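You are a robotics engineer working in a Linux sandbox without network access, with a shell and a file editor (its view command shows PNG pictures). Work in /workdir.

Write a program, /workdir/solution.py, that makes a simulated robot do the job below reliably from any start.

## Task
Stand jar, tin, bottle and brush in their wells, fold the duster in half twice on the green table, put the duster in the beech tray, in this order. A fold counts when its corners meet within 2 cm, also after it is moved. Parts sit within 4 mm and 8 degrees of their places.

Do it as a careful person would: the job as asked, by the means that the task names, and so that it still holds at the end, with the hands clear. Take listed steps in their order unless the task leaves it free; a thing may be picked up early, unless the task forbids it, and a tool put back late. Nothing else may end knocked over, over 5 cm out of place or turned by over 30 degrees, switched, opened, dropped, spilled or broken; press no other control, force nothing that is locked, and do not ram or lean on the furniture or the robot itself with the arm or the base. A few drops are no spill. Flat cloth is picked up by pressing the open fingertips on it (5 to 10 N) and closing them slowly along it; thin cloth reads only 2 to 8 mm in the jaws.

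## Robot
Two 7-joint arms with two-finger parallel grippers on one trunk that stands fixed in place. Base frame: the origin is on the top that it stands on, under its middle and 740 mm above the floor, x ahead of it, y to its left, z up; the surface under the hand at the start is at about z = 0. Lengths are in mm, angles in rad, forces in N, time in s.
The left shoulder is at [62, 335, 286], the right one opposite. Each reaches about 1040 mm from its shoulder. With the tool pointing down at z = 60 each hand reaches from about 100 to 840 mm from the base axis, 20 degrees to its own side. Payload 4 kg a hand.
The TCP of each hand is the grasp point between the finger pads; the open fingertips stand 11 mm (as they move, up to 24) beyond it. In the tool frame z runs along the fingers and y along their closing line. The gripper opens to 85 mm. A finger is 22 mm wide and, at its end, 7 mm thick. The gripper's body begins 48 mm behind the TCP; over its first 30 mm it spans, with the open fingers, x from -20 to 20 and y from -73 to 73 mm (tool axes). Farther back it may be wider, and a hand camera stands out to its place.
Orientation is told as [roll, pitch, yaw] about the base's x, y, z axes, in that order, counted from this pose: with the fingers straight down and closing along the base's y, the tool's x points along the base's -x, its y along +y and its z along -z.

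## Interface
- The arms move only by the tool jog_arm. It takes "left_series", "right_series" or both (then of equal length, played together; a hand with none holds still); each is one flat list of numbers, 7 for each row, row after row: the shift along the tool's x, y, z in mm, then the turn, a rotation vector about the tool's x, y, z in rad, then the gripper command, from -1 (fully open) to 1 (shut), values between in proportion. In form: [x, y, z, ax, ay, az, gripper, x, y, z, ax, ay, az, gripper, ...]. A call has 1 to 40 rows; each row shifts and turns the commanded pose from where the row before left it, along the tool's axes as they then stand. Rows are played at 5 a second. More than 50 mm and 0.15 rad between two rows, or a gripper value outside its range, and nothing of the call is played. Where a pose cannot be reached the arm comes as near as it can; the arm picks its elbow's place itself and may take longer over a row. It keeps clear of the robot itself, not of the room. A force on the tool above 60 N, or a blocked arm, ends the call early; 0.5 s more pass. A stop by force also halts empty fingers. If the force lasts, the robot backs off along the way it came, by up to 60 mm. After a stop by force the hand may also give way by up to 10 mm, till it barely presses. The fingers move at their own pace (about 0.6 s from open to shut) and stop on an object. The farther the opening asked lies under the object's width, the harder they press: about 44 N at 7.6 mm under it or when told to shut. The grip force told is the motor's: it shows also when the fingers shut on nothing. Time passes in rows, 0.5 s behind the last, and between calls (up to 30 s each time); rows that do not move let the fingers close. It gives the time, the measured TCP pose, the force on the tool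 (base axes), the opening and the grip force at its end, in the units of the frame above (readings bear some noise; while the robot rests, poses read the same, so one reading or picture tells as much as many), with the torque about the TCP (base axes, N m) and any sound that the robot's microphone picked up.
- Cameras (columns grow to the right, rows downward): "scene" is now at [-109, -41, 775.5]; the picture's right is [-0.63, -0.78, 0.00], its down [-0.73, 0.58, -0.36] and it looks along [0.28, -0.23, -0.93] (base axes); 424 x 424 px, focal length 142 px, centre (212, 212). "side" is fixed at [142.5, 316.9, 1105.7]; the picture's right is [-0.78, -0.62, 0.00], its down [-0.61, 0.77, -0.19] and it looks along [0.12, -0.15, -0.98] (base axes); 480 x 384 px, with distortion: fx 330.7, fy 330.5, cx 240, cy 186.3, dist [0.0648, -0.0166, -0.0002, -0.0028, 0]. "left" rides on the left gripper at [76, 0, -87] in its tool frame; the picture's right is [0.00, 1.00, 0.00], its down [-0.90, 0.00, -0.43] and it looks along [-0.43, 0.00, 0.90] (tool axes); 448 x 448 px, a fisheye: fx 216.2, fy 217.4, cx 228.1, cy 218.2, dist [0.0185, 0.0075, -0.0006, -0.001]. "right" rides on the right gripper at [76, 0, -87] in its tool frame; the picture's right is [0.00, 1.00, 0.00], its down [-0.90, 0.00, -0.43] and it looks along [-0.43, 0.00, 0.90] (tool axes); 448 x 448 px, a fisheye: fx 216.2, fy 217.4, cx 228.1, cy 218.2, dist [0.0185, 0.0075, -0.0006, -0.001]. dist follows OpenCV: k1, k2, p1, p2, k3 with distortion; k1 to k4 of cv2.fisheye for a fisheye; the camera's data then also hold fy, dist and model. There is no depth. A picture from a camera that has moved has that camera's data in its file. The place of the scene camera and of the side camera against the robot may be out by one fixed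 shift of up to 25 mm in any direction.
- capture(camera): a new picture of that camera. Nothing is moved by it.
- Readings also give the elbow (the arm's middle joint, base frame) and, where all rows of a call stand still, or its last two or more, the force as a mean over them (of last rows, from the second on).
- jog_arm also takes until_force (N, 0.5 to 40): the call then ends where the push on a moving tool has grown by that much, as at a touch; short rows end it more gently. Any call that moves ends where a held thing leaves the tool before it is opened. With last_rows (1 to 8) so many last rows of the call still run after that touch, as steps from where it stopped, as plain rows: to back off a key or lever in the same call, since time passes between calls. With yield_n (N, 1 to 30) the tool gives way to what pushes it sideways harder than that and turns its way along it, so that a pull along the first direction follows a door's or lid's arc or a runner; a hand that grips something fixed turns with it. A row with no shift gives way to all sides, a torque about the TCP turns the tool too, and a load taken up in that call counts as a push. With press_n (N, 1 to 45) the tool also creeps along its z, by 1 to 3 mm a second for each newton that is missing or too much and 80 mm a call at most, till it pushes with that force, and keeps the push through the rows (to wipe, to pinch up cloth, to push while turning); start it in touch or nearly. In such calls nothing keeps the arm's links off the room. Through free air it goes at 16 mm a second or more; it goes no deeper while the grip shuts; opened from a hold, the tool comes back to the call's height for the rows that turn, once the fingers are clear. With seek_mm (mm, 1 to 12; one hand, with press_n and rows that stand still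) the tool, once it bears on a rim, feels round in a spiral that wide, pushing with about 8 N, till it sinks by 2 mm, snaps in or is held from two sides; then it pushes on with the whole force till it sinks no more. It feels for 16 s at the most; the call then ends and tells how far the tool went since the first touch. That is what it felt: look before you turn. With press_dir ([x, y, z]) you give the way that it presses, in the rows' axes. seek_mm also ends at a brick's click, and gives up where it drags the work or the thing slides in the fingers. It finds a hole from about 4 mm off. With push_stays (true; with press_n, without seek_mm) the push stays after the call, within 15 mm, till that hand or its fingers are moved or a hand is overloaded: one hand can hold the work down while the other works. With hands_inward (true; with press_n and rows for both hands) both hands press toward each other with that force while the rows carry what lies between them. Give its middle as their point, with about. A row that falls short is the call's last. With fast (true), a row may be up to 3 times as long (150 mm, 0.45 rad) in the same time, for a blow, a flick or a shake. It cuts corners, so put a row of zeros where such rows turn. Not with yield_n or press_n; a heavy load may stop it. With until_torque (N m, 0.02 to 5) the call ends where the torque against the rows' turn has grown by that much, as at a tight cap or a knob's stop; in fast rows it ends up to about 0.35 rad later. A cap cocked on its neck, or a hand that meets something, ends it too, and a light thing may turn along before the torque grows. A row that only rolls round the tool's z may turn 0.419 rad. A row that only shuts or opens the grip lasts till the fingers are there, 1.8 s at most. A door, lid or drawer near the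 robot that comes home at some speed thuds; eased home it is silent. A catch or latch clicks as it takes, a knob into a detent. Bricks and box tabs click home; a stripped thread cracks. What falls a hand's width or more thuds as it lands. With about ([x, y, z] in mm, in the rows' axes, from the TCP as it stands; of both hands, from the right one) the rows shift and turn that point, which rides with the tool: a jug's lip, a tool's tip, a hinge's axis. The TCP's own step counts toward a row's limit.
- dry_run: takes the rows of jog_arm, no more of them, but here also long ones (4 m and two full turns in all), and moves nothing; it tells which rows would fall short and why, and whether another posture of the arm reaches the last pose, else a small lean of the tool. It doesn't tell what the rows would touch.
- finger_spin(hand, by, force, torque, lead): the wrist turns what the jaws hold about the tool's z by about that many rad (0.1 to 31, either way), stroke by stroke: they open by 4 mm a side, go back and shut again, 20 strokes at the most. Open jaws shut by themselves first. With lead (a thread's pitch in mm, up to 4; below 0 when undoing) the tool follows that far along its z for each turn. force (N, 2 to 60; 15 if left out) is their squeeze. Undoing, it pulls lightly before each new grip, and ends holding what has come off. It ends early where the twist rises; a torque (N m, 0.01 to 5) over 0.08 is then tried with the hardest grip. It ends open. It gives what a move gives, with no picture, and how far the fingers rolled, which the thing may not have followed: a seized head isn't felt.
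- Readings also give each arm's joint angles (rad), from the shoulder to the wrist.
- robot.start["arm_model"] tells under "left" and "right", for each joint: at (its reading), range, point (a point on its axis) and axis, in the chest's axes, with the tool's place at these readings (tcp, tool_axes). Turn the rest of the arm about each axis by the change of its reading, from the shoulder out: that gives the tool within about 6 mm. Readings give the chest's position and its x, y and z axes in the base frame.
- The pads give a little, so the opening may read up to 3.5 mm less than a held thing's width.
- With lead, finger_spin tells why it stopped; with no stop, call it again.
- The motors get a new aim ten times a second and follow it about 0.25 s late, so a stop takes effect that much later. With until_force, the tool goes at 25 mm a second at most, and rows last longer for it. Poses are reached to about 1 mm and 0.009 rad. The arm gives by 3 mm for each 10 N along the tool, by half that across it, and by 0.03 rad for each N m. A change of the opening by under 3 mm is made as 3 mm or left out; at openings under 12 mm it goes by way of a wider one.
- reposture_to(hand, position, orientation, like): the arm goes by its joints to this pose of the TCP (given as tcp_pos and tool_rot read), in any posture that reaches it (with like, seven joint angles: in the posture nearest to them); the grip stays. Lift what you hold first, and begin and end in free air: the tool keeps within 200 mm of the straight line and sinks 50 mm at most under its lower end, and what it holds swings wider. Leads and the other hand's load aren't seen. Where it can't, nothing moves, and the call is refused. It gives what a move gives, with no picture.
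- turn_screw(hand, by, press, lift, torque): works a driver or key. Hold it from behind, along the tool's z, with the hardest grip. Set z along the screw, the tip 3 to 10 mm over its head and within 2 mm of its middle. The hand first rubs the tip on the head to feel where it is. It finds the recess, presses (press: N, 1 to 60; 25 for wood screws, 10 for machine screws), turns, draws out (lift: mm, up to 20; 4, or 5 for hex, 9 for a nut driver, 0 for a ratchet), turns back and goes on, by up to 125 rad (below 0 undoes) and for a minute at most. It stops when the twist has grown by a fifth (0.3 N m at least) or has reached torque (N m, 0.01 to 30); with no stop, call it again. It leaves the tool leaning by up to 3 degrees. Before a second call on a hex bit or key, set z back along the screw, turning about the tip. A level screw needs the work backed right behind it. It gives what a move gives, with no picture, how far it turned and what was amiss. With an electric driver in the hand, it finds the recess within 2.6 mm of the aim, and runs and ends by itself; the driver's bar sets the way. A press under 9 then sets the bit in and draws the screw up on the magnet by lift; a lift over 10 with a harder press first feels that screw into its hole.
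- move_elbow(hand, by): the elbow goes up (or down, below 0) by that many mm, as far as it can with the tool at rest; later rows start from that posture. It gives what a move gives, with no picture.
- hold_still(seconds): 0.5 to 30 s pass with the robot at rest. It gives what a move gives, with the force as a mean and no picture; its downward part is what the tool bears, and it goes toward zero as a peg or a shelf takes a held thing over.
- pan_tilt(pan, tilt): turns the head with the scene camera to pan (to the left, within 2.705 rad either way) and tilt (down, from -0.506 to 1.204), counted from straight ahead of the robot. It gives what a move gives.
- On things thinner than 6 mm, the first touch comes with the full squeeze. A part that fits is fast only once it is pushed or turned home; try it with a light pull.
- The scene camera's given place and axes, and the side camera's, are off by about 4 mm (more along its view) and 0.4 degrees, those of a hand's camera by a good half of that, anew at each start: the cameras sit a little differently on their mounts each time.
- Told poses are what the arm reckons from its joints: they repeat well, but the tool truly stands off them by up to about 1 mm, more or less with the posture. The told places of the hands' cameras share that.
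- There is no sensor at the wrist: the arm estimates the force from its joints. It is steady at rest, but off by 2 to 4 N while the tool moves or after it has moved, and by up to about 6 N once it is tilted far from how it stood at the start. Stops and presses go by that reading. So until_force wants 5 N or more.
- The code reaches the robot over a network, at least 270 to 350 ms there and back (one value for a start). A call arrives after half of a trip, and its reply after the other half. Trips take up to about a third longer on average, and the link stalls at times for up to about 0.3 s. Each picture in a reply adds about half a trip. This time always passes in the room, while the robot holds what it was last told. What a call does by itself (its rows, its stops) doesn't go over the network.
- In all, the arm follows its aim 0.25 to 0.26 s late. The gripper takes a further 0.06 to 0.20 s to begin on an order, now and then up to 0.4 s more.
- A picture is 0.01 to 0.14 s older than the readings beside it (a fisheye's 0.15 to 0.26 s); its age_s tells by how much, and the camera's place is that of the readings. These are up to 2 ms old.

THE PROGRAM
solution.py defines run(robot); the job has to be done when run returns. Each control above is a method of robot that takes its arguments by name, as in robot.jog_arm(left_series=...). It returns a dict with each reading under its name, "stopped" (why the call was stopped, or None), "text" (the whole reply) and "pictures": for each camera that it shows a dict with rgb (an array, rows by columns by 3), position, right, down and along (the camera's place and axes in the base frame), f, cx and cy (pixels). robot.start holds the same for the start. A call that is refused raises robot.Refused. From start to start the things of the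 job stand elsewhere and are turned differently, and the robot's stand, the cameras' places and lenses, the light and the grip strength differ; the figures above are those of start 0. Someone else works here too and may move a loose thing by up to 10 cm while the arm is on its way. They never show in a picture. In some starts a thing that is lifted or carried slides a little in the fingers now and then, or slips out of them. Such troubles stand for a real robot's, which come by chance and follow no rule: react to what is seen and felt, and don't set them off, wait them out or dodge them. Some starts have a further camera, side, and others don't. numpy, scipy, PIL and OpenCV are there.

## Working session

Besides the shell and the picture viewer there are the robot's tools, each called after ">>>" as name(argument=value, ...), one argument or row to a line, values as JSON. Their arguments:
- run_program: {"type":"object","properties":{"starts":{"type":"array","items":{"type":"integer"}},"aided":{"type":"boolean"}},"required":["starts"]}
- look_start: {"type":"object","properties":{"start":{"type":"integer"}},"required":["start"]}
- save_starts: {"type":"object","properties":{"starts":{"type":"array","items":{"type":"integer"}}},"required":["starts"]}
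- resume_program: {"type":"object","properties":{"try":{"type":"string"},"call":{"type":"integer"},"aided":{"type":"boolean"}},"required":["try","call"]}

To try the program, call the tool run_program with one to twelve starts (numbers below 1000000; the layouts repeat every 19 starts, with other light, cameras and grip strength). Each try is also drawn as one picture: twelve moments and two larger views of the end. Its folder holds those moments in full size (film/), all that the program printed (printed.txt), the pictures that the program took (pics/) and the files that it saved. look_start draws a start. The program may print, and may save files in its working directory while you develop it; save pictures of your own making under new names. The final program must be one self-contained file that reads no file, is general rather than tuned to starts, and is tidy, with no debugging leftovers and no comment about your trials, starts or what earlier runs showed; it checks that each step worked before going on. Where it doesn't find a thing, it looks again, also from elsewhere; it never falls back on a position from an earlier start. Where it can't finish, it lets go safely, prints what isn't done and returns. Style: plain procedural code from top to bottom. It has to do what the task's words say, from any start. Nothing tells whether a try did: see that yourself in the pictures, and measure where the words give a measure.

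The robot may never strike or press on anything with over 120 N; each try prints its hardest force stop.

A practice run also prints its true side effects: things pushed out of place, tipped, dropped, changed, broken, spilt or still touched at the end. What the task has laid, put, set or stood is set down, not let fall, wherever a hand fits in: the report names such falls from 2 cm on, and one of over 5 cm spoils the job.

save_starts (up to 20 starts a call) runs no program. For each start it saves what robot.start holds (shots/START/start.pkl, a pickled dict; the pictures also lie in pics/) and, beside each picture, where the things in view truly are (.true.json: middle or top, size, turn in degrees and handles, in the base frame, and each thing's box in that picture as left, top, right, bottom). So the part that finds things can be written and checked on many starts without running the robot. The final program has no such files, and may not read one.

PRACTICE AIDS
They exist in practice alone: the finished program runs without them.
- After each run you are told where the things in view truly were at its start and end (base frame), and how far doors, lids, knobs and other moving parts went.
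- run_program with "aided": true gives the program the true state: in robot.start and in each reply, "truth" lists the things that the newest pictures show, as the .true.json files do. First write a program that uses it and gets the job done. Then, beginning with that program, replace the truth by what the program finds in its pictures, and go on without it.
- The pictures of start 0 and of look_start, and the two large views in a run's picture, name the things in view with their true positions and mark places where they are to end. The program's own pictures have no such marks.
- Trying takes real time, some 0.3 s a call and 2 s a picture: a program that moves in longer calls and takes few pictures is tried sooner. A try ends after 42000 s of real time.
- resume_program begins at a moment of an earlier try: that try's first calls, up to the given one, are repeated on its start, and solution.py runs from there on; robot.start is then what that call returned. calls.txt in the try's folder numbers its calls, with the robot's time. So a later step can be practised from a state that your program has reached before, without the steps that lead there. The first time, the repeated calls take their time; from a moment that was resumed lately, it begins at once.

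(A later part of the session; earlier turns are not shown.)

```bash
cd /workdir && cat src/j_duster.py; cat dev/harness.py; cat dev/x55.py; cat dev/x56.py
```

```text
# ---------------------------------------------------------------- spreading, folding and putting away

# How two hands lift and lay the cloth: the distance between them, the cloth's width and hanging length, its drag,
# how far they draw back as they lift, how far the first wrist leans outward at the pinch and both lean ahead at the end,
# how deep they press, how often they may try, the least that the first should hold, their openings before and after, their pace.
SPREAD = dict(span=200.0, width=DUSTER, hang=DUSTER - 34, drag=70.0, draw=90.0, tilt=0.0, lead=-0.35,
              depth=1.0, tries=3, thickness=0.0, opening=PINCH_OPENING, release=30.0, step=30.0)
STRETCH = dict(SPREAD, span=330.0, width=380.0, hang=250.0, drag=40.0, draw=0.0, lead=0.0)
FIRST_FOLD = dict(SPREAD, span=278.0, width=DUSTER + 24, hang=150.0, drag=150.0, draw=0.0, lead=0.0, tries=1, release=26.0, step=25.0)
SECOND_FOLD = dict(span=130.0, width=DUSTER / 2 + 30, hang=155.0, drag=150.0, draw=0.0, tilt=0.4, lead=0.4,
                   depth=2.0, tries=1, thickness=ONE_LAYER, opening=48.0, release=20.0, step=15.0)
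# How far inside the hem the corners of the tilted fingertips stand.
HEM_BITE = 6.0
# The drags for a fold, each with its price: the shorter ones are for where there is little room.
FOLD_DRAGS = (150.0, 0.0), (110.0, 0.6), (70.0, 1.6)
# A pinch near a corner would tuck it under, so it keeps this far from the crosses.
CORNER_CLEARANCE = 32.0


def clear_part(sight, trace):
    """The part of a trace that is not near a corner, nor near an end where a corner may be hidden."""
    along = 4.0 * np.arange(len(trace))
    from_end = np.minimum(along, along[::-1])
    clear, apart = from_end >= 44, np.ones(len(trace), bool)
    for _, place, _ in sight["crosses"]:
        index = np.argmin(norm(trace - place))
        if norm(trace[index] - place) < 8 and from_end[index] < 40:
            clear |= (from_end >= 16) & (np.abs(along - along[index]) < CROSSES_APART - 2 * CORNER_CLEARANCE)
        apart &= norm(trace - place) > CORNER_CLEARANCE
    usable = np.flatnonzero(clear & apart)
    return trace[usable[0]:usable[-1] + 1] if len(usable) else trace[:0]


def body_side(sight, point, line):
    """The direction across the line in which more of the cloth lies."""
    side = across(unit(line))
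    return side * (1 if side @ (at_height(sight["points"][sight["mask"]].mean(0)) - point) > 0 else -1)


def edge_holds(sight):
    """Pairs of points on one stripe: (cost, points, their ways to each other, the length of stripe between them)."""
    pairs = []
    for trace in sight["traces"][:4]:
        part = clear_part(sight, trace)
        count = min(len(part), int(SPREAD["span"] / 4) + 1)
        for length in {count, min(count, 36)}:
            for first in {0, len(part) - length} if length < count else {(len(part) - length) // 2}:
                piece = part[first:first + length]
                if length > 29 and norm(piece[0] - piece[-1]) > 112:
                    span = 4.0 * (length - 1)
                    inwards = unit(piece[8] - piece[0]), unit(piece[-9] - piece[-1])
                    pairs.append(((SPREAD["span"] - span) / 50 + DICE.uniform(0, 0.4), piece[[0, -1]], inwards, span))
    return sorted(pairs, key=lambda pair: pair[0])


def far_holds(sight):
    """Pairs of points far apart that lie near the hem, or at the ends of the heap: (cost, points)."""
    places = [(0.0, point) for trace in sight["traces"] if len(clear_part(sight, trace)) for point in clear_part(sight, trace)[[0, -1]]]
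    places += [(1 - score, place + way * CORNER_CLEARANCE) for score, place, ways in sight["crosses"] for way in ways]
    cloth = at_height(sight["points"][sight["mask"]])
    for way in heading(sight["box"][1] + np.arange(8) * np.pi / 4):
        ring = cloth[np.abs(norm(cloth - cloth[np.argmax(cloth @ way)]) - 66) < 4]
        places.append((0.8, ring.mean(0)))
    inner = ndimage.binary_erosion(sight["mask"], iterations=4).astype(np.float32)
    places = [(doubt + DICE.uniform(0, 0.3), point) for doubt, point in places if read_at(sight, inner, point) > 0.5
              and all(norm(point - place) > CORNER_CLEARANCE - 3 for _, place, _ in sight["crosses"])]
    pairs = [(doubt_a + doubt_b + max(STRETCH["span"] - norm(b - a), 0) / 80, np.array([a, b]))
             for (doubt_a, a), (doubt_b, b) in itertools.combinations(places, 2) if 130 < norm(b - a) < STRETCH["span"] + 20]
    return sorted(pairs, key=lambda pair: pair[0])


def plan_spread(sight, inset):
    """The best plan to lift the duster by one edge, pinching this far inside its stripe, and lay it out flat."""
    best, pairs = {"cost": np.inf}, edge_holds(sight)
    if not pairs:
        return best
    ends, ways, costs = pair_lanes(SPREAD)
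    middles = ends - ways * CROSSES_APART / 2
    costs = costs + np.minimum(line_cost(middles, across(ways), FIRST_FOLD), 0.5 + line_cost(middles, ways, FIRST_FOLD))
    for cost, points, inwards, span in pairs:
        if cost + 0.3 < best["cost"]:
            body = body_side(sight, np.mean(points, 0), points[1] - points[0])
            plan = plan_pair(points + body * inset, inwards, body, dict(SPREAD, span=span), ends, ways, costs - costs.min())
            print("edge", round(span), round(cost, 2), round(plan["cost"], 2))  # DEBUG
            best = min(best, dict(plan, cost=plan["cost"] + cost), key=lambda option: option["cost"])
    return best


def plan_stretch(sight):
    """The best plan to lift the duster by two points far apart: pulled taut, it falls into one plain fold and shows an edge."""
    best, (ends, ways, costs) = {"cost": np.inf}, pair_lanes(STRETCH)
    costs = costs + np.minimum(*(line_cost(ends - ways * 100 + across(ways) * sign * 80, unit(ways + across(ways) * sign), SPREAD)
                                 for sign in (1, -1)))
    for (cost, points), sign in itertools.product(far_holds(sight)[:10], (1, -1)):
        if cost + 0.3 < best["cost"]:
            line = unit(points[1] - points[0])
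            plan = plan_pair(points, (line, -line), across(line) * sign, STRETCH, ends, ways, costs - costs.min())
            best = min(best, dict(plan, cost=plan["cost"] + cost), key=lambda option: option["cost"])
    return best


def single_holds(sight):
    """Points to lift the duster by with one hand: (cost, point, the direction to the hem). Best is an end of a long stripe."""
    holds_found = []
    for trace in sight["traces"]:
        part = clear_part(sight, trace)
        for point in part[[0, len(part) // 2, -1]] if len(part) else []:
            index = np.argmin(norm(trace - point))
            hem = -body_side(sight, point, trace[index + 4] - trace[index - 4])
            holds_found.append((-max(index, len(trace) - index) / 50 - len(trace) / 100, point, hem))
    for score, place, ways in sight["crosses"]:
        holds_found += [(-score / 2, place + way * CORNER_CLEARANCE, -other) for way, other in (ways, ways[::-1])]
    inner = at_height(sight["points"][ndimage.binary_erosion(sight["mask"], iterations=12)])
    for point in DICE.permutation(inner)[:20]:
        if all(norm(point - place) > 2 * CORNER_CLEARANCE for _, place, _ in sight["crosses"]):
            holds_found.append((1 - norm(point - sight["box"][0]) / 200, point, unit(point - sight["box"][0])))
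    return holds_found


def hang_and_lay(sight):
    """Lift the duster with one hand until it hangs, and draw it out, edges upward, where both hands reach it."""
    hang = 1.25 * DUSTER
    hold_costs, points, hems = (np.repeat(part, 12, 0) for part in zip(*single_holds(sight)))
    turns = np.tile(np.arange(12) * np.pi / 6, len(points) // 12)
    hold_costs = hold_costs + 0.5 * np.cos(turns) ** 2 + DICE.uniform(0, 0.3, len(turns))
    options = []
    for hand in HANDS:
        takes = pinching(hand, points, angle_of(hems) + turns)
        take_costs = solo_cost(hand, takes) + footing_cost(takes)
        if take_costs.min() > 4:
            continue
        ends, ways, costs = lanes(hang, 30.0, 190.0, [hand])
        waists = [ends - ways * back for back in (0, 0.7 * hang)]
        costs = costs + sum(reach_cost(each, waist) for each in HANDS for waist in waists) / 2 + reach_cost(hand, ends - ways * hang)
        ends, ways, costs = best_lanes(ends, ways, costs)
        costs = costs + line_cost(ends - ways * 150, ways, dict(STRETCH, span=300.0)) + DICE.uniform(0, 0.2, len(costs))
        tips = laying_tips(ends, ways, hang, 30.0)
        facings = angle_of(-ways)[:, None] + turns[:12, None, None]
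        paths = holding(hand, tips + 0 * facings[..., None], facings)
        lay_costs = costs + solo_cost(hand, paths).max(-1)
        twists = 0.5 * (1 - np.cos(turns[:, None] - turns[:12]))
        total = (hold_costs + take_costs)[:, None] + twists + lay_costs.min(1)
        take, spin = np.unravel_index(np.argmin(total), total.shape)
        lane = np.argmin(lay_costs[spin])
        options.append((total.min(), hand, (takes[0][take], takes[1][take]), (paths[0][spin, lane], paths[1][spin, lane]),
                        ends[lane] - ways[lane] * hang / 2))
    if not options:
        raise Trouble("no hand can get at the duster")
    cost, hand, take, path, middle = min(options, key=lambda option: option[0])
    print("hang", hand, round(cost, 2), tips_of(take).round(), "->", tips_of(path)[[0, -1]].round().tolist())  # DEBUG
    pinch({hand: take})
    carry_alone(hand, sight["box"][0], path, hang + 130, 30.0)
    expect_duster(middle)
    let_go([hand])


def plan_first_fold(lines):
    """The cloth is to hang from one of these middle lines, so that its halves fall together, and be laid down like that."""
    best, floor = {"cost": np.inf}, np.inf
    for drag, price in FOLD_DRAGS:
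        if price + 0.3 > best["cost"]:
            break
        ends, ways, costs = pair_lanes(dict(FIRST_FOLD, drag=drag))
        costs = costs + price + line_cost(ends - ways * DUSTER / 4, ways, SECOND_FOLD)
        floor = min(floor, costs.min())
        for (doubt, (a, b), inward), sign in itertools.product(lines, (1, -1)):
            line = unit(b - a)
            style = dict(FIRST_FOLD, drag=drag, span=min(norm(b - a), CROSSES_APART) + 12)
            plan = plan_pair((a - 6 * line, b + 6 * line), (line, -line), inward * sign, style, ends, ways, costs)
            plan.update(doubt=doubt, sign=sign)  # DEBUG
            best = min(best, dict(plan, cost=plan["cost"] + doubt / 10 + 0.2 * (sign < 0)), key=lambda option: option["cost"])
    return dict(best, floor=floor)


def look_at_hem(half):
    """Look closely at the middle of the half-folded duster's hem, and give the place where it ends."""
    hem, inward, steps = at_height(half["hem"], ground(half["hem"]) + 2), half["inward"], np.arange(-15, 14, 0.5)
    view = look_at(hem, 150)
    points = hem + inward * steps[:, None] + across(inward) * np.linspace(-22, 22, 23)[:, None, None]
    blue = sample(view["blue"], project(view, points)).mean(0)
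    return half["hem"] + inward * np.clip(steps[0] + 0.5 * np.sum(1 - blue[steps < 8] / (np.median(blue[steps > 6]) + 0.01)), -5, 5)


def plan_second_fold(half):
    """The same for the half-folded cloth. A tilted pinch right at the hem gathers both its layers alike."""
    points = look_at_hem(half) + half["inward"] * (HEM_BITE + 11 * math.cos(SECOND_FOLD["tilt"])), half["fold"] - half["inward"] * 12
    line = unit(points[1] - points[0])
    best = {"cost": np.inf}
    for drag, price in FOLD_DRAGS:
        if price + 0.3 > best["cost"]:
            break
        style = dict(SECOND_FOLD, drag=drag, span=norm(points[1] - points[0]))
        ends, ways, costs = pair_lanes(style)
        costs = costs + price + stowing_costs(ends, ways) / 2
        plans = [plan_pair(points, (line, -line), across(line) * sign, style, ends, ways, costs) for sign in (1, -1)]
        best = min(best, *plans, key=lambda option: option["cost"])
    return best


def tray_edges():
    box = scene["solids"]["tray"][0]
    return np.concatenate([box_edges((*box[:2], *np.subtract(box[2:], wall)), TRAY_TOP) for wall in (0, 10)])


def look_at_tray():
    """Look straight down on the tray and fit its rim."""
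    for _ in range(3):
        middle = scene["solids"]["tray"][0][0]
        view = look_at(middle + UP * TRAY_TOP, 320)
        find_tray([view], middle, 300)
        middle, angle = scene["solids"]["tray"][0][:2]
        contrast, shift, swing = snap(view, tray_edges(), middle, 10.0, 0.06)
        print("tray", round(contrast, 2), (middle + shift).round(), round(math.degrees(angle + swing), 1))  # DEBUG
        if contrast > 0.6:
            scene["solids"]["tray"] = (middle + shift, angle + swing, *TRAY_SIZE), TRAY_TOP
            return
    raise Trouble("the tray cannot be made out")


def release_duster():
    """After a mishap: set the cloth down and lift the hands clear."""
    shut = [hand for hand in HANDS if arm[hand, "opening"] < 1]
    if shut:
        expect_duster(np.mean([pose_of(hand)[0] for hand in shut], 0))
    if any(holds(hand) for hand in shut):
        let_go(shut)
    low = [hand for hand in HANDS if pose_of(hand)[0][2] < 130]
    for hand in HANDS:
        arm[hand, "opening"] = max(arm[hand, "opening"], 30.0)
    if low:
        jog({hand: [pose_of(hand), (at_height(pose_of(hand)[0], 140), pose_of(hand)[1])] for hand in low})
    part_hands()


def open_duster(sight, tries):
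    """Take the unfolded duster one step on. Tells whether that was its first fold."""
    crosses = sharp_corners(sight) if sight["area"] > 0.8 else []
    lines = [line for line in middle_lines(sight, crosses) if line[0] < 8 + 2 * tries["flat"] and len(crosses) > 3 - tries["flat"] // 6]
    tries["flat"] += sight["area"] > 0.8
    if lines:
        plan = plan_first_fold(lines)
        print("fold plan", round(plan["cost"], 2), round(plan.get("floor", 9), 2))  # DEBUG
        if plan["cost"] < plan["floor"] + 4 + tries["flat"] / 2:
            record("flat", sight, plan)  # DEBUG
            lift_and_lay(plan)
            return True
    in_vain = tries["edges"] if sight["area"] < 0.6 else 0
    tries["edges"] = 0
    if in_vain > 1 or sight["area"] < 0.34 and (quarter_of(sight) or ground(sight["box"][0]) == TRAY_FLOOR):
        hang_and_lay(sight)
        return False
    edge = plan_spread(sight, 16.0 * (in_vain > 0 or half_of(sight) is not None))
    stretch = plan_stretch(sight) if edge["cost"] > 5 else edge
    plan = stretch if stretch["cost"] < edge["cost"] - 2 - 4 * (sight["area"] > 0.6) else edge
    if plan["cost"] < 7 + 3 * sight["area"] and (plan is edge or tries["stretches"] < 2):
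        tries["edges"], tries["stretches"] = (in_vain + 1, 0) if plan is edge else (0, tries["stretches"] + 1)
        lift_and_lay(plan)
    else:
        tries["stretches"] = 0
        hang_and_lay(sight)
    return False


def fold_and_stow():
    """Spread the duster, fold it twice and lay it in the tray. After each step it is looked at; a bad fold is made anew."""
    folds, tries = 0, dict(flat=0, edges=0, stretches=0)
< truncated lines 269-280 >
...               plan = plan_second_fold(half)
                print("second plan", round(plan["cost"], 2))  # DEBUG
                if plan["cost"] > 12:
                    folds = 0
                    continue
                folds, scene["last fold"] = 2, plan["way"]
                lift_and_lay(plan)
                look_at_tray()
            elif folds:
                folds, tries = 0, dict(flat=0, edges=0, stretches=0)
            elif open_duster(sight, tries):
                folds = 1
        except Trouble as trouble:
            print(f"Looking again: {trouble}.")
            release_duster()
    raise Trouble("the duster could not be folded")


# ================= development harness
import time, pickle, traceback
class Spy:
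    def __init__(s,robot):
        s.r=robot; s.start=robot.start; s.Refused=robot.Refused; s.n=0; s.truth=robot.start.get('truth'); s.k=0; s.quiet=False; s.t0=time.time()
    def __getattr__(s,name):
        f=getattr(s.r,name)
        def g(**k):
            r=f(**k); s.n+=1
            if r.get('truth'): s.truth=r['truth']
            odd=[l for l in r['text'].split('\n') if not l.startswith(('left_','right_','chest','head','time','left joints','right joints','truth'))and l.strip() and 'as much as was asked' not in l and 'sank and bears' not in l]
            if name=='capture':
                s.k+=1
                if not s.quiet: print(f'   [{s.n}] picture v{s.k:03d} {k["camera"]}')
                pickle.dump(dict(picture=r['pictures'][k['camera']],camera=k['camera'],truth=r.get('truth'),readings={a:b for a,b in arm['readings'].items() if a not in('pictures','truth')},
                                 scene={a:b for a,b in scene.items() if 'views' not in a}),open(f'v{s.k:03d}.pkl','wb'))
            elif odd and name!='dry_run': print(f'   [{s.n}] {name} t={r.get("time_s")}',[o[:200] for o in odd])
            return r
        return g
def truth(name):
    T=arm['robot'].truth; T=T['things'] if isinstance(T,dict) else T
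    for t in T:
        if name in t['name'] and 'centre' in t: return t
def show(h):
    r=arm['readings']; print('   ',h,r[h+'_tcp_pos'],r[h+'_tool_rot'],'F',r[h+'_contact_force'],'open',r[h+'_opening'],'ff',r[h+'_finger_force'],r[h+'_joint angles'],'elbow off',round(float(norm(elbow_and_wrist(h,pose_of(h))[0]-r[h+'_elbow']))))
def clock(tag=''): print(f'   == {tag} call {arm["robot"].n} sim {arm["readings"]["time_s"]} wall {time.time()-arm["robot"].t0:.0f}')

import builtins
_log=open('log.txt','w')
def print(*a,**k):
    """everything goes to log.txt; only marked lines to the console"""
    builtins.print(*a,file=_log,flush=True)
    if a and isinstance(a[0],str) and a[0].startswith(('TROUBLE','Not ','!')): builtins.print(*a)
def resume(robot,run,k):
    """take up the scene of an earlier run's k-th picture"""
    spy=Spy(robot); arm['robot']=spy; note(robot.start)
    scene.update(pickle.load(open(f'/workdir/runs/{run}/v{k:03d}.pkl','rb'))['scene'])
    for h in HANDS: arm[h,'opening'],arm[h,'load'],arm[h,'missed']=opening_of(h),NO_LOAD,[]
    return spy
def true_corners():
    t=truth('duster') if arm['robot'].truth else None
    return None if t is None else np.array(t['own_corners'])
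def report(sight):
    C=true_corners(); k=arm['robot'].k
    print(f'sight v{k:03d} t={arm["readings"]["time_s"]:.0f} area {sight["area"]:.2f} whole {sight["whole"]}',[(round(c[0],2),c[1][:2].round().tolist()) for c in sight['crosses']])
    if C is not None: print('   true',C.round().tolist(),truth('duster')['lies_open'],'gaps',[round(float(norm(C[i]-C[j]))) for i in range(4) for j in range(i)])
    cv2.imwrite(f's{k:03d}.png',draw_sight(sight,C))
def draw_sight(sight,C=None):
    P=sight['points']; im=sample(sight['view']['rgb'],project(sight['view'],P)).clip(0,255).astype(np.uint8)[::-1,::-1,::-1].copy()
    px=lambda p:tuple(int(round(v)) for v in ((P[-1,-1]-p)[1::-1]/2))
    for p in sight['outline'][::3]: im[px(p)[::-1]]=(0,255,255)
    for k,t in enumerate(sight['traces'][:3]):
        if len(t)>20: cv2.polylines(im,[np.array([px(p) for p in t])],False,((0,160,0),(0,140,255),(0,0,0))[k],1); cv2.putText(im,str(4*len(t)-4),px(t[len(t)//2]),0,.35,(0,255,255))
    for s,p,arms in sight['crosses']:
        for a in arms: cv2.line(im,px(p),px(p+a*16),(0,0,255),1)
        cv2.putText(im,f'{s:.1f}',px(p-arms.sum(0)*25),0,.35,(255,255,255))
    for q in (C if C is not None else []): cv2.circle(im,px(q),2,(255,0,255),-1)
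    return im
# end of shared
def closeup(point,name,hands=HANDS,slant=0.0,side=None,dist=140,half=45):
    v=look_at(point,dist,list(hands),slant=slant,side=side); c=project(v,point); r=half*v['f']/norm(point-v['position'])
    g=np.stack(np.meshgrid(np.linspace(-r,r,300),np.linspace(-r,r,300)),-1)+c
    im=bgr8(sample(v['rgb'],g))
    C=true_corners()
    for q in (C if C is not None else []): cv2.circle(im,tuple(int(x) for x in (project(v,q)-c+r)/r*150),2,(255,0,255),-1)
    cv2.putText(im,name,(2,12),0,.45,(255,255,255)); arm.setdefault('crops',[]).append(im); save_crops(); return v
def bgr8(im): return np.clip(im,0,255).astype(np.uint8)[...,::-1].copy()
def save_crops(n=5):
    ims=list(arm['crops'])
    while len(ims)%n: ims.append(ims[0]*0)
    cv2.imwrite('/workdir/out/crops.png' if False else 'crops.png',np.vstack([np.hstack(ims[k:k+n]) for k in range(0,len(ims),n)]))

import json
def gaps():
    C=true_corners(); return [] if C is None else [round(float(norm(C[i]-C[j]))) for i in range(4) for j in range(i)]
def shot(tag,cam,point,half=170,n=5):
    v=capture(cam); c=project(v,point); r=half*v['f']/norm(point-v['position'])
    g=np.stack(np.meshgrid(np.linspace(-r,r,300),np.linspace(-r,r,300)),-1)
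    flip=-1 if v['axes'][2,1]>0 else 1
    im=bgr8(sample(v['rgb'],flip*g+c))
    cv2.putText(im,tag,(2,12),0,.45,(0,255,255)); arm.setdefault('crops',[]).append(im); save_crops(n)
def rel(tag,way,look=True):
    if look: capture('scene')
    C=true_corners(); m=C.mean(0); a=across(way)
    print('!',tag,' '.join(f'({(c-m)@way:.0f},{(c-m)@a:.0f},z{c[2]:.0f})' for c in C),[opening_of(h) for h in HANDS])
def plain(x):
    if isinstance(x,dict): return {k:plain(v) for k,v in x.items() if k not in('paths','take','path','lines')}
    return np.round(x,3).tolist() if isinstance(x,(np.ndarray,np.floating)) else x
OUT=[]; CAP=1300
class Enough(BaseException): pass
def record(stage,sight,m,smoothed=False):
    if stage==0 and arm['readings']['time_s']>CAP: raise Enough
    C=true_corners(); p=arm.get('plan') or {}
    d=dict(stage=stage,v=arm['robot'].k,call=arm['robot'].n,t=arm['readings']['time_s'],area=sight['area'],smoothed=smoothed,C=None if C is None else C.tolist(),m=plain(m),plan=plain(p),lifted=arm.get('lifted'),shut=arm.get('shut'),tray=bool(ground(sight['box'][0])==TRAY_FLOOR))
    if 'paths' in p: d['leans']=[lean_of(p['paths'][h][1][-1]).round(2).tolist() for h in HANDS]; d['swing']=float(wrap(angle_of(p['lines'][-1])-angle_of(p['lines'][0]))); d['takeleans']=[lean_of(p['take'][h][1]).round(2).tolist() for h in HANDS]
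    open('rec.jsonl','a').write(json.dumps(d,default=float)+'\n')
    g=gaps()
    if g and stage!=0: OUT.append(f'F{d["t"]:.0f}' if stage=='flat' else ('x' if m is None else 'h' if 'fold' in m else 't' if d['tray'] else 'q')+str(sorted(g)[1] if stage==1 else max(g)))
def held(tag,hand,way):
    if arm['robot'].truth:
        capture('scene'); C=true_corners()
        if C is not None:
            C=C-tips_of(pose_of(hand)); a=across(way)
            print(tag,' '.join(f'({c@way:.0f},{c@a:.0f},{c[2]:.0f})' for c in C),opening_of(hand))
import random
RNG=random.Random()
def rel_c(way,origin):
    C=true_corners()
    return None if C is None else np.c_[(C-origin)@way,(C-origin)@across(way),C[:,2]].round().astype(int).tolist()
def g3(C): C=np.array(C); return round(max(norm(a-b) for a in C for b in C))
def state(tag,D,s,out):
    q=quarter_of(s); C=true_corners(); m=at_height(C.mean(0))
    E=dict(tag=tag,v=arm['robot'].k,area=round(s['area'],3),C=rel_c(out,m),out=out.tolist(),q=plain(q),t=arm['readings']['time_s'],call=arm['robot'].n); D['states'].append(E)
    scene['solids']['duster']=s['box'],15.
    reach=s['outline']@out; tip=s['outline'][reach>reach.max()-6].mean(0)
    try:
        look_at(tip-out*20+UP*(5+ground(tip)),135); E['close']=arm['robot'].k
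        look_at(tip-out*10+UP*(5+ground(tip)),160,slant=.75,side=angle_of(-out)); E['back']=arm['robot'].k
    except Trouble: pass
    OUT.append(f'{tag}{g3(E["C"])}'); return g3(E['C'])
def check_layers(plan):
    if not plan['tilt']: return
    hand=plan['first']; capture(hand); F=arm['fold2']; F['vg']=arm['robot'].k
    capture('scene'); half=arm['half']; C=rel_c(half['inward'],half['hem'])
    G=F['G']=dict(C=C,open=[opening_of(hand),opening_of(OTHER[hand])],shut=arm['shut'],hand=hand,tilt=float(-lean_of(pose_of(hand)[1])@half['inward']))
    if C is None: return
    H=np.array(F['C']); d=np.abs(H[:,1])-np.abs(np.array(C)[:,1])
    lower=[min((i for i in range(4) if np.sign(H[i,1])==sg),key=lambda i:H[i,2]) for sg in (-1,1)]
    G.update(lower=int(d[lower].sum()),upper=int(d.sum()-d[lower].sum())); OUT.append(f'[o{G["open"][0]} {G["upper"]}/{G["lower"]}]')
    if not 3.3<G['open'][0]<8: raise Trouble('upper only')
def second(half):
    global LEAD
    SECOND_FOLD['lead']=RNG.choice((.4,.62))
    C=rel_c(half['inward'],half['hem']); v=arm['robot'].k; plan=plan_second_fold(half)
    if plan['cost']>12: OUT.append('noplan'); return
    arm['half']=half; arm['fold2']=dict(c=HEM_BITE,lead=SECOND_FOLD['lead'],tilt=SECOND_FOLD['tilt'],v=v,C=C,half=plain(half),cost=float(plan['cost']),drag=plan['drag'],call=arm['robot'].n)
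    D=dict(f=arm['fold2'],states=[],way=plan['way'].tolist()); scene['last fold']=plan['way']
    try:
        lift_and_lay(plan); look_at_tray(); sight=look_at_duster(240.,6.); m=quarter_of(sight)
        if m is None: OUT.append('x'+str(max(gaps()))); D['C']=true_corners().tolist(); D['v']=arm['robot'].k; return
        g=state('q',D,sight,-m['closed']); D['states'][-1].update(way=plan['way'].tolist())
        for n in range(9):
            if g>45 or arm['readings']['time_s']>CAP+100: break
            to_tray=RNG.random()<(.4 if n==0 else .7); flip=RNG.random()<.6; LEAD=RNG.choice((.2,.5))
            try: carry_folded(sight,m,to_tray,flip)
            except Trouble as t: print(f'Looking again: {t}.'); OUT.append('!'); release_duster(); V=dict(trouble=str(t))
            else:
                p=arm['plan']; V=dict(flip=flip,lead=LEAD,cost=float(p['cost']),lifted=arm['lifted'],opening=float(p['opening']),lean=lean_of(p['take'][1]).tolist(),endlean=lean_of(p['path'][1][-1]).tolist())
            sight=look_at_duster(240.,6.); m=quarter_of(sight); tray=ground(sight['box'][0])==TRAY_FLOOR
            g=state(('T' if flip else 't') if tray else 'Q' if flip else 'q',D,sight,-m['closed'] if m else unit(at_height(true_corners().mean(0)-sight['box'][0])))
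            D['states'][-1].update(V=V,way=scene['last fold'].tolist(),tray=scene['solids']['tray'][0][0].tolist())
            if m is None: OUT.append('none'); break
            if tray: look_at_tray()
    finally: open('stow.jsonl','a').write(json.dumps(D,default=float)+'\n')
def fold_and_stow():
    folds,tries=0,dict(flat=0,edges=0,stretches=0)
    while True:
        try:
            sight=look_at_duster(*[(400.,2.),(320.,4.)][folds]); half=half_of(sight) if folds else None
            record(folds,sight,half)
            if folds:
                folds,tries=0,dict(flat=0,edges=0,stretches=0)
                if half and half['error']<24 and sorted(gaps())[1]<27: second(half)
            elif open_duster(sight,tries): folds=1
        except Trouble as trouble:
            print(f'Looking again: {trouble}.'); OUT.append('!'); release_duster()
CAP=1800
def run(robot):
    spy=Spy(robot); spy.quiet=True
    try:
        begin(spy); stand_in_wells(); OUT.append(f'I{arm["readings"]["time_s"]:.0f}')
        for h in HANDS: calibrate(h)
        fold_and_stow()
    except Trouble as t: print('TROUBLE',t)
    except Enough: OUT.append('cap')
    except Exception: print('TROUBLE',traceback.format_exc()[-600:])
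    print('!',' '.join(OUT))
def cs(hand,way):
    capture(hand); C=true_corners()
    if C is None: return None
    t=at_height(tips_of(pose_of(hand))); return np.c_[(C-t)@way,(C-t)@across(way),C[:,2]]
def fmt(C): return 'none' if C is None else ' '.join(f'({a:.0f},{b:.0f},{z:.0f})' for a,b,z in C)
def summary(C):
    D=C-np.r_[C.mean(0)[:2],0]; return f'g{max(norm(a-b) for a in C for b in C):.0f} '+fmt(D)
BASE=[(-258,147,0),(-238,129,.03),(-201,115,.06),(-134,101,.1),(-72,64,.13),(-26,27,.16),(0,11,.2)]
VAR=dict(
 base=BASE,
 lowdrag=[(a-50,z,l) for a,z,l in BASE]+[(0,11,.2)],
 graze=[(-300,165,0),(-290,150,0),(-230,140,0),(-140,125,0),(-100,100,.1),(-60,64,.13),(-22,27,.16),(0,11,.2)],
 leaned=[(-258,160,.7),(-238,135,.7),(-201,115,.7),(-134,101,.7),(-72,64,.7),(-26,27,.7),(0,14,.7)],
 back=[(-258,160,-.5),(-238,135,-.5),(-201,115,-.5),(-134,101,-.5),(-72,64,-.5),(-26,27,-.5),(0,14,-.5)],
 nodrag=[(-150,160,0),(-140,140,0),(-120,118,0),(-100,100,0),(-62,64,0),(-24,27,0),(0,11,0)],
)
def run(robot):
    spy=resume(robot,'132_start74',38); spy.quiet=True
    scene['last fold']=np.array([-0.3420201433256687,0.9396926207859084,0.0])
    try:
      for names in (['base','lowdrag','graze'],['leaned','back','nodrag'],['graze','leaned','base']):
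        sight=look_at_duster(240.,6.); q=quarter_of(sight)
        if q is None: print('! lost'); return
        outward=-min(q['ways'],key=lambda w:w@scene['last fold'])
        plan=plan_carry(sight['box'][0]+outward*extent(sight,sight['box'][0],outward),outward,False,False)
        hand,take,path,way=plan['hand'],plan['take'],plan['path'],plan['way']
        scoop(plan)
        tips=at_height(tips_of(pose_of(hand))+outward*PEELING[:,:1],PEELING[:,1])
        carry({hand:holding(hand,tips,facing_of(take[1]),lean_of(take[1]))},20.)
        travel(hand,(path[0][0],path[1][0]),lowest=min(path[0][0,2],pose_of(hand)[0][2]),step=30.)
        end=at_height(tips_of(path)[-1]); facing=facing_of(path[1][-1])
        print('!',hand,'opening',opening_of(hand),'hanging',fmt(cs(hand,way)))
        for n,name in enumerate(names):
            print('!',name)
            S=VAR[name]
            if n:
                move(hand,*[holding(hand,end+way*a+UP*z,facing,way*0) for a,z in ((-8,60),(-35,105),(-80,140),(-110,175),(S[0][0],175))],step=20.)
            for k,(a,z,l) in enumerate(S):
                move(hand,holding(hand,end+way*a+UP*z,facing,way*l),step=20.)
                C=cs(hand,way)
                if k in (0,1,2,3,len(S)-1): print('!   ',a,z,fmt(C))
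            print('!    held',summary(C))
        scene['last fold']=way; expect_duster(tips_of(pose_of(hand))-way*56)
        let_go([hand],30.,way*.3); print('!    released',summary(cs(hand,way)))
    except Trouble as t: print('TROUBLE',t)
    except Exception: print('TROUBLE',traceback.format_exc()[-900:])
```

```bash
cd /workdir && sed -n 262,295p src/j_duster.py; echo ------; cat dev/jf.py; echo ------; cat dev/jg.py; echo -----; cat dev/fake.py; echo ----; cat dev/lib.py; echo ----; cat dev/states.py; cat dev/seq.py; ls runs | tail -40
```

```text
        hang_and_lay(sight)
    return False


def fold_and_stow():
    """Spread the duster, fold it twice and lay it in the tray. After each step it is looked at; a bad fold is made anew."""
    folds, tries = 0, dict(flat=0, edges=0, stretches=0)
    for _ in range(40):
        try:
            sight = look_at_duster(*[(400.0, 2.0), (320.0, 4.0), (240.0, 6.0)][folds])
            quarter = quarter_of(sight) if folds == 2 else None
            half = half_of(sight) if folds and not quarter else None
            record(folds, sight, quarter or half)  # DEBUG
            if quarter and ground(sight["box"][0]) == TRAY_FLOOR:
                return
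            elif quarter:
                carry_folded(sight, quarter, True, False)
            elif half and half["error"] < 24:
                plan = plan_second_fold(half)
                print("second plan", round(plan["cost"], 2))  # DEBUG
                if plan["cost"] > 12:
                    folds = 0
                    continue
                folds, scene["last fold"] = 2, plan["way"]
                lift_and_lay(plan)
                look_at_tray()
            elif folds:
                folds, tries = 0, dict(flat=0, edges=0, stretches=0)
            elif open_duster(sight, tries):
                folds = 1
        except Trouble as trouble:
            print(f"Looking again: {trouble}.")
            release_duster()
    raise Trouble("the duster could not be folded")
------
exec(open('/workdir/dev/states.py').read())
import builtins
S=states(('128','129','132','134')); R=[]
_p=print
for s in S:
    print=lambda *a,**k:None
    try:
        v=view_of(s['dir'],s['v']); mid=at_height(np.array([t for t in v['T'] if t['name']=='duster'][0]['centre']))
        tray=[t for t in v['T'] if t['name']=='beech tray' and 'centre' in t]; gz=4. if s['tag'] in 'tT' else float(ground(v['C'].mean(0)))
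        sight=read_duster(v,mid,gz+6); q=quarter_of(sight)
        if q is None: _p(s['name'],round(s['g']),'no quarter'); continue
        r=dict(name=s['name'],g=s['g'],tag=s['tag'],gz=gz,q=q,C=v['C'],way=s.get('way'),V=s.get('V'))
        for key in ('close','back','front'):
            if key in s:
                w=view_of(s['dir'],s[key]); P=grid(q['cross'],70,1.,gz+6); px=project(w,P)
                si=read_duster(w,q['cross'],gz+6)
                r[key]=dict(P=P,blue=sample(w['blue'],px),rgb=sample(w['rgb'],px).astype(np.uint8),free=sample(w['free'],px),pos=w['position'],crosses=si['crosses'] if si else [])
        R.append(r)
    finally: print=_p
pickle.dump(R,open('/workdir/out/jf.pkl','wb')); print(len(R))
------
exec(open('/workdir/dev/lib.py').read())
R=pickle.load(open('/workdir/out/jf.pkl','rb')); R.sort(key=lambda r:r['g'])
def outline(w,q):
    m=cv2.GaussianBlur(w['blue'].astype(np.float32),(0,0),1)>.5
    m=ndimage.binary_opening(m,iterations=1); lab,n=ndimage.label(m); keep=[i+1 for i in range(n) if (lab==i+1).sum()>40]
    m=np.isin(lab,keep); P=at_height(w['P'][m]); return P
for r in R:
    q=r['q']; w=r['close']; out=-q['closed']; ways=q['ways']
    cr=[c for c in w['crosses'] if norm(c[1]-q['cross'])<15 and unit(c[2].sum(0))@out<-.8]
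    X=cr[0][1] if cr else q['cross']
    if r['way'] is not None and abs(ways[0]@r['way'])<.7: ways=ways[::-1]
    P=outline(w,q)-X; U=P@ways.T
    near=(U.min(1)>-12)
    if not near.any(): print(r["name"],round(r["g"]),"none"); continue
    pu,pv=U[near].max(0)-24; d=(P@out).max()-34
    h=np.nan
    if 'back' in r:
        b=r['back']; Pb=outline(b,q); ray=X+out*34+UP*(r['gz']+6)-b['pos']; t=(ray@out)/-ray[2]
        h=(((Pb-X)@out).max()-34-d)/t
    C=r['C']; T=(C-X)@ways.T-24
    r['f']=(pu,pv,d,h,cr[0][0] if cr else 0)
    print(f"{r['name']:14s} g {r['g']:4.0f} | u {pu:5.1f} v {pv:5.1f} diag {d:5.1f} h {h:5.1f} cross {cr[0][0] if cr else 0:.2f} |",' '.join(f'({a:.0f},{b:.0f},z{z-r["gz"]:.0f})' for (a,b),z in zip(T,C[:,2])),'' if r['way'] else '?')
-----
# a kinematic stand-in for the robot, to catch slips in the code before a long run
import pickle,sys,os,glob
os.makedirs('/tmp/fake',exist_ok=True); os.chdir('/tmp/fake')
exec(compile(open('/workdir/solution.py').read(),'solution','exec'))
class Fake:
    class Refused(Exception): pass
    def __init__(s,run,k):
        s.run=run; s.load(k); s.start=dict(s.d['readings'],truth=s.d['truth'],pictures={}); s.r=dict(s.start); s.cloth=4.
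        s.pose={h:(np.array(s.r[h+'_tcp_pos'],float),Rotation.from_euler('xyz',s.r[h+'_tool_rot']).as_matrix()@TOOL_DOWN) for h in HANDS}
    def load(s,k): s.d=pickle.load(open(f'/workdir/runs/{s.run}/v{k:03d}.pkl','rb'))
    def reply(s,dt):
        s.r=dict(s.r,time_s=s.r['time_s']+dt+.9,stopped=None,text='',truth=s.d['truth'])
        for h in HANDS:
            p,a=s.pose[h]; s.r[h+'_tcp_pos']=p.tolist(); s.r[h+'_tool_rot']=Rotation.from_matrix(a@TOOL_DOWN).as_euler('xyz').tolist()
            s.r[h+'_joint angles']=joint_angles(h,(p,a)).tolist(); s.r[h+'_elbow']=elbow_and_wrist(h,(p,a))[0].tolist()
        return s.r
    def jog_arm(s,left_series=None,right_series=None,**k):
        n=0
        for h,rows in (('left',left_series),('right',right_series)):
            if rows:
                R=np.reshape(rows,(-1,7)); n=len(R); p,a=s.pose[h]; assert n<=40 and norm(R[:,:3]).max()<=50 and norm(R[:,3:6]).max()<=.15
                for r in R: p=p+a@r[:3]; a=a@turn(r[3:6])
                s.pose[h]=p,a; s.r[h+'_opening']=max(42.5*(1-R[-1,6]),s.cloth)
        return s.reply(n*.2)
    def move_elbow(s,**k): return s.reply(1)
    def hold_still(s,seconds): return s.reply(seconds)
    def reposture_to(s,hand,position,orientation,like):
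        s.pose[hand]=np.array(position),Rotation.from_euler('xyz',orientation).as_matrix()@TOOL_DOWN; return s.reply(4)
    def capture(s,camera): return dict(s.reply(0),pictures={camera:s.d['picture']})
def fake(run,k):
    r=Fake(run,k); spy=resume(r,run,k); spy.quiet=True; return r
----
import glob,pickle,sys,json,os,time
sys.path.insert(0,'/workdir/dev')
for _f in sorted(glob.glob('/workdir/src/[a-y]_*.py')): exec(compile(open(_f).read(),_f,'exec'))
from layouts import load
def start_views(i):
    s=pickle.load(open(f'/workdir/shots/{i}/start.pkl','rb')); note(s)
    return {c:make_view(p,c) for c,p in s['pictures'].items()}
def bgr(im): return np.clip(im,0,255).astype(np.uint8)[...,::-1].copy()
def sheet(ims,n,out='/workdir/out/t.png',scale=1):
    H=max(i.shape[0] for i in ims); W=max(i.shape[1] for i in ims)
    ims=[cv2.copyMakeBorder(i,0,H-i.shape[0],0,W-i.shape[1],0) for i in ims]
    while len(ims)%n: ims.append(ims[0]*0)
    im=np.vstack([np.hstack(ims[k:k+n]) for k in range(0,len(ims),n)])
    cv2.imwrite(out,cv2.resize(im,None,fx=scale,fy=scale,interpolation=cv2.INTER_AREA if scale<1 else cv2.INTER_CUBIC))
def pkl(path):
    d=pickle.load(open(path,'rb')); note(d['readings']); scene.update(d['scene']); v=make_view(d['picture'],d['camera']); v['truth']=d.get('truth'); return v
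def run_views(run,ks=None):
    fs=sorted(glob.glob(f'/workdir/runs/{run}/v*.pkl'))
    return [pkl(f) for k,f in enumerate(fs,1) if ks is None or k in ks]
_h=open('/workdir/dev/harness.py').read(); exec(_h[_h.index('def draw_sight'):_h.index('# end of shared') if '# end of shared' in _h else None])
def duster_truth(v):
    T=v['truth']; T=T['things'] if isinstance(T,dict) else T
    return [t for t in T if t['name']=='duster'][0]
def old_sight(run,k):
    v=pkl(f'/workdir/runs/{run}/v{k:03d}.pkl'); t=duster_truth(v)
    return read_duster(v,at_height(np.array(t['centre']))),np.array(t['own_corners'])
----
exec(open('/workdir/dev/lib.py').read())
def states(runs=('132','134')):
    out=[]
    for r in runs:
        for f in sorted(glob.glob(f'/workdir/runs/{r}_*/stow.jsonl')):
            d=f[:-11]; last=None
            for l in open(f):
                D=json.loads(l)
                for E in D['states']:
                    if E.get('C') is None or 'trouble' in E.get('V',{}) or 'close' not in E: continue
                    C=np.array(E['C'],float); g=max(np.linalg.norm(a-b) for a in C for b in C)
                    if g<48: out.append(dict(E,dir=d,g=g,name=d[-11:].replace('_start','_')+E['tag']+str(E['v'])))
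    return out
def view_of(d,k):
    P=pickle.load(open(f'{d}/v{k:03d}.pkl','rb')); scene.update(P['scene']); note(P['readings']|{'pictures':{}})
    for h in HANDS: arm[h,'opening'],arm[h,'load']=85.,NO_LOAD
    v=make_view(P['picture'],P['camera']); T=P['truth']; T=T['things'] if isinstance(T,dict) else T
    v['T']=T; v['C']=np.array([t for t in T if 'duster' in t['name'] and 'centre' in t][0]['own_corners']); return v
def crop(v,m,half=50,size=250,text='',gain=1.3,out=None):
    c=project(v,m); r=half*v['f']/norm(m-v['position']); s=np.linspace(-r,r,size)
    a=0 if out is None else angle_of(np.r_[project(v,m+out*10)-c,0])+np.pi/2
    R=np.array([[np.cos(a),-np.sin(a)],[np.sin(a),np.cos(a)]])
    G=np.stack(np.meshgrid(s,s),-1)@R.T+c
    im=np.clip(sample(v['rgb'],G)*gain,0,255).astype(np.uint8)[...,::-1].copy()
    order=np.argsort(v['C'][:,2])
    for k,q in enumerate(v['C'][order]): cv2.circle(im,tuple(int(x) for x in ((project(v,q)-c)@R+r)/r*size/2),2,((0,0,255),(0,128,255),(0,255,255),(255,0,255))[k],-1)
    cv2.putText(im,text,(2,12),0,.4,(0,255,255)); return im
import sys,glob,re
for d in sorted(glob.glob(f'/workdir/runs/{sys.argv[1]}_*')):
    out=[];cur=None
    for l in open(d+'/log.txt'):
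        if l.startswith('sight'):
            m=re.match(r'sight v(\d+) t=(\d+) area ([\d.]+)',l); cur=dict(v=int(m[1]),t=int(m[2]),a=float(m[3]),tips=[],act='',lines=0); out.append(cur)
        elif cur is None: continue
        elif l.startswith('tip'): cur['tips'].append(float(l.split()[-1]))
        elif l.startswith('line'): cur['lines']+=1
        elif l.startswith('hang'): cur['act']+='H'
        elif l.startswith('fold plan'): cur['act']+='p'
        elif l.startswith('stow'): cur['act']+='C'
        elif l.startswith('pair'):
            s=int(l.split()[2]); cur['act']+='X' if s==330 else 'F' if s>250 else 'S' if s>135 or cur['a']>.6 or cur['a']<.43 else '2'
        elif l.startswith('Looking'): cur['act']+='!'
    print(d[-2:],int(d[-2:])%19,' '.join(f"{round(c['a']*100)}"+(f"[{sum(t>27 for t in c['tips'])}{sum(t>24 for t in c['tips'])}{len(c['tips'])}]" if c['a']>.8 else '')+c['act'] for c in out))
128_start55
129_start57
129_start58
129_start59
129_start60
129_start62
129_start63
129_start65
129_start66
129_start67
129_start68
129_start69
129_start72
130_start59
132_start73
132_start74
132_start75
132_start76
132_start77
132_start78
132_start79
132_start80
132_start81
132_start82
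132_start84
132_start85
133_start74
134_start83
134_start86
134_start87
134_start88
134_start89
134_start90
134_start91
134_start92
134_start93
134_start94
134_start95
134_start96
135_start74
```

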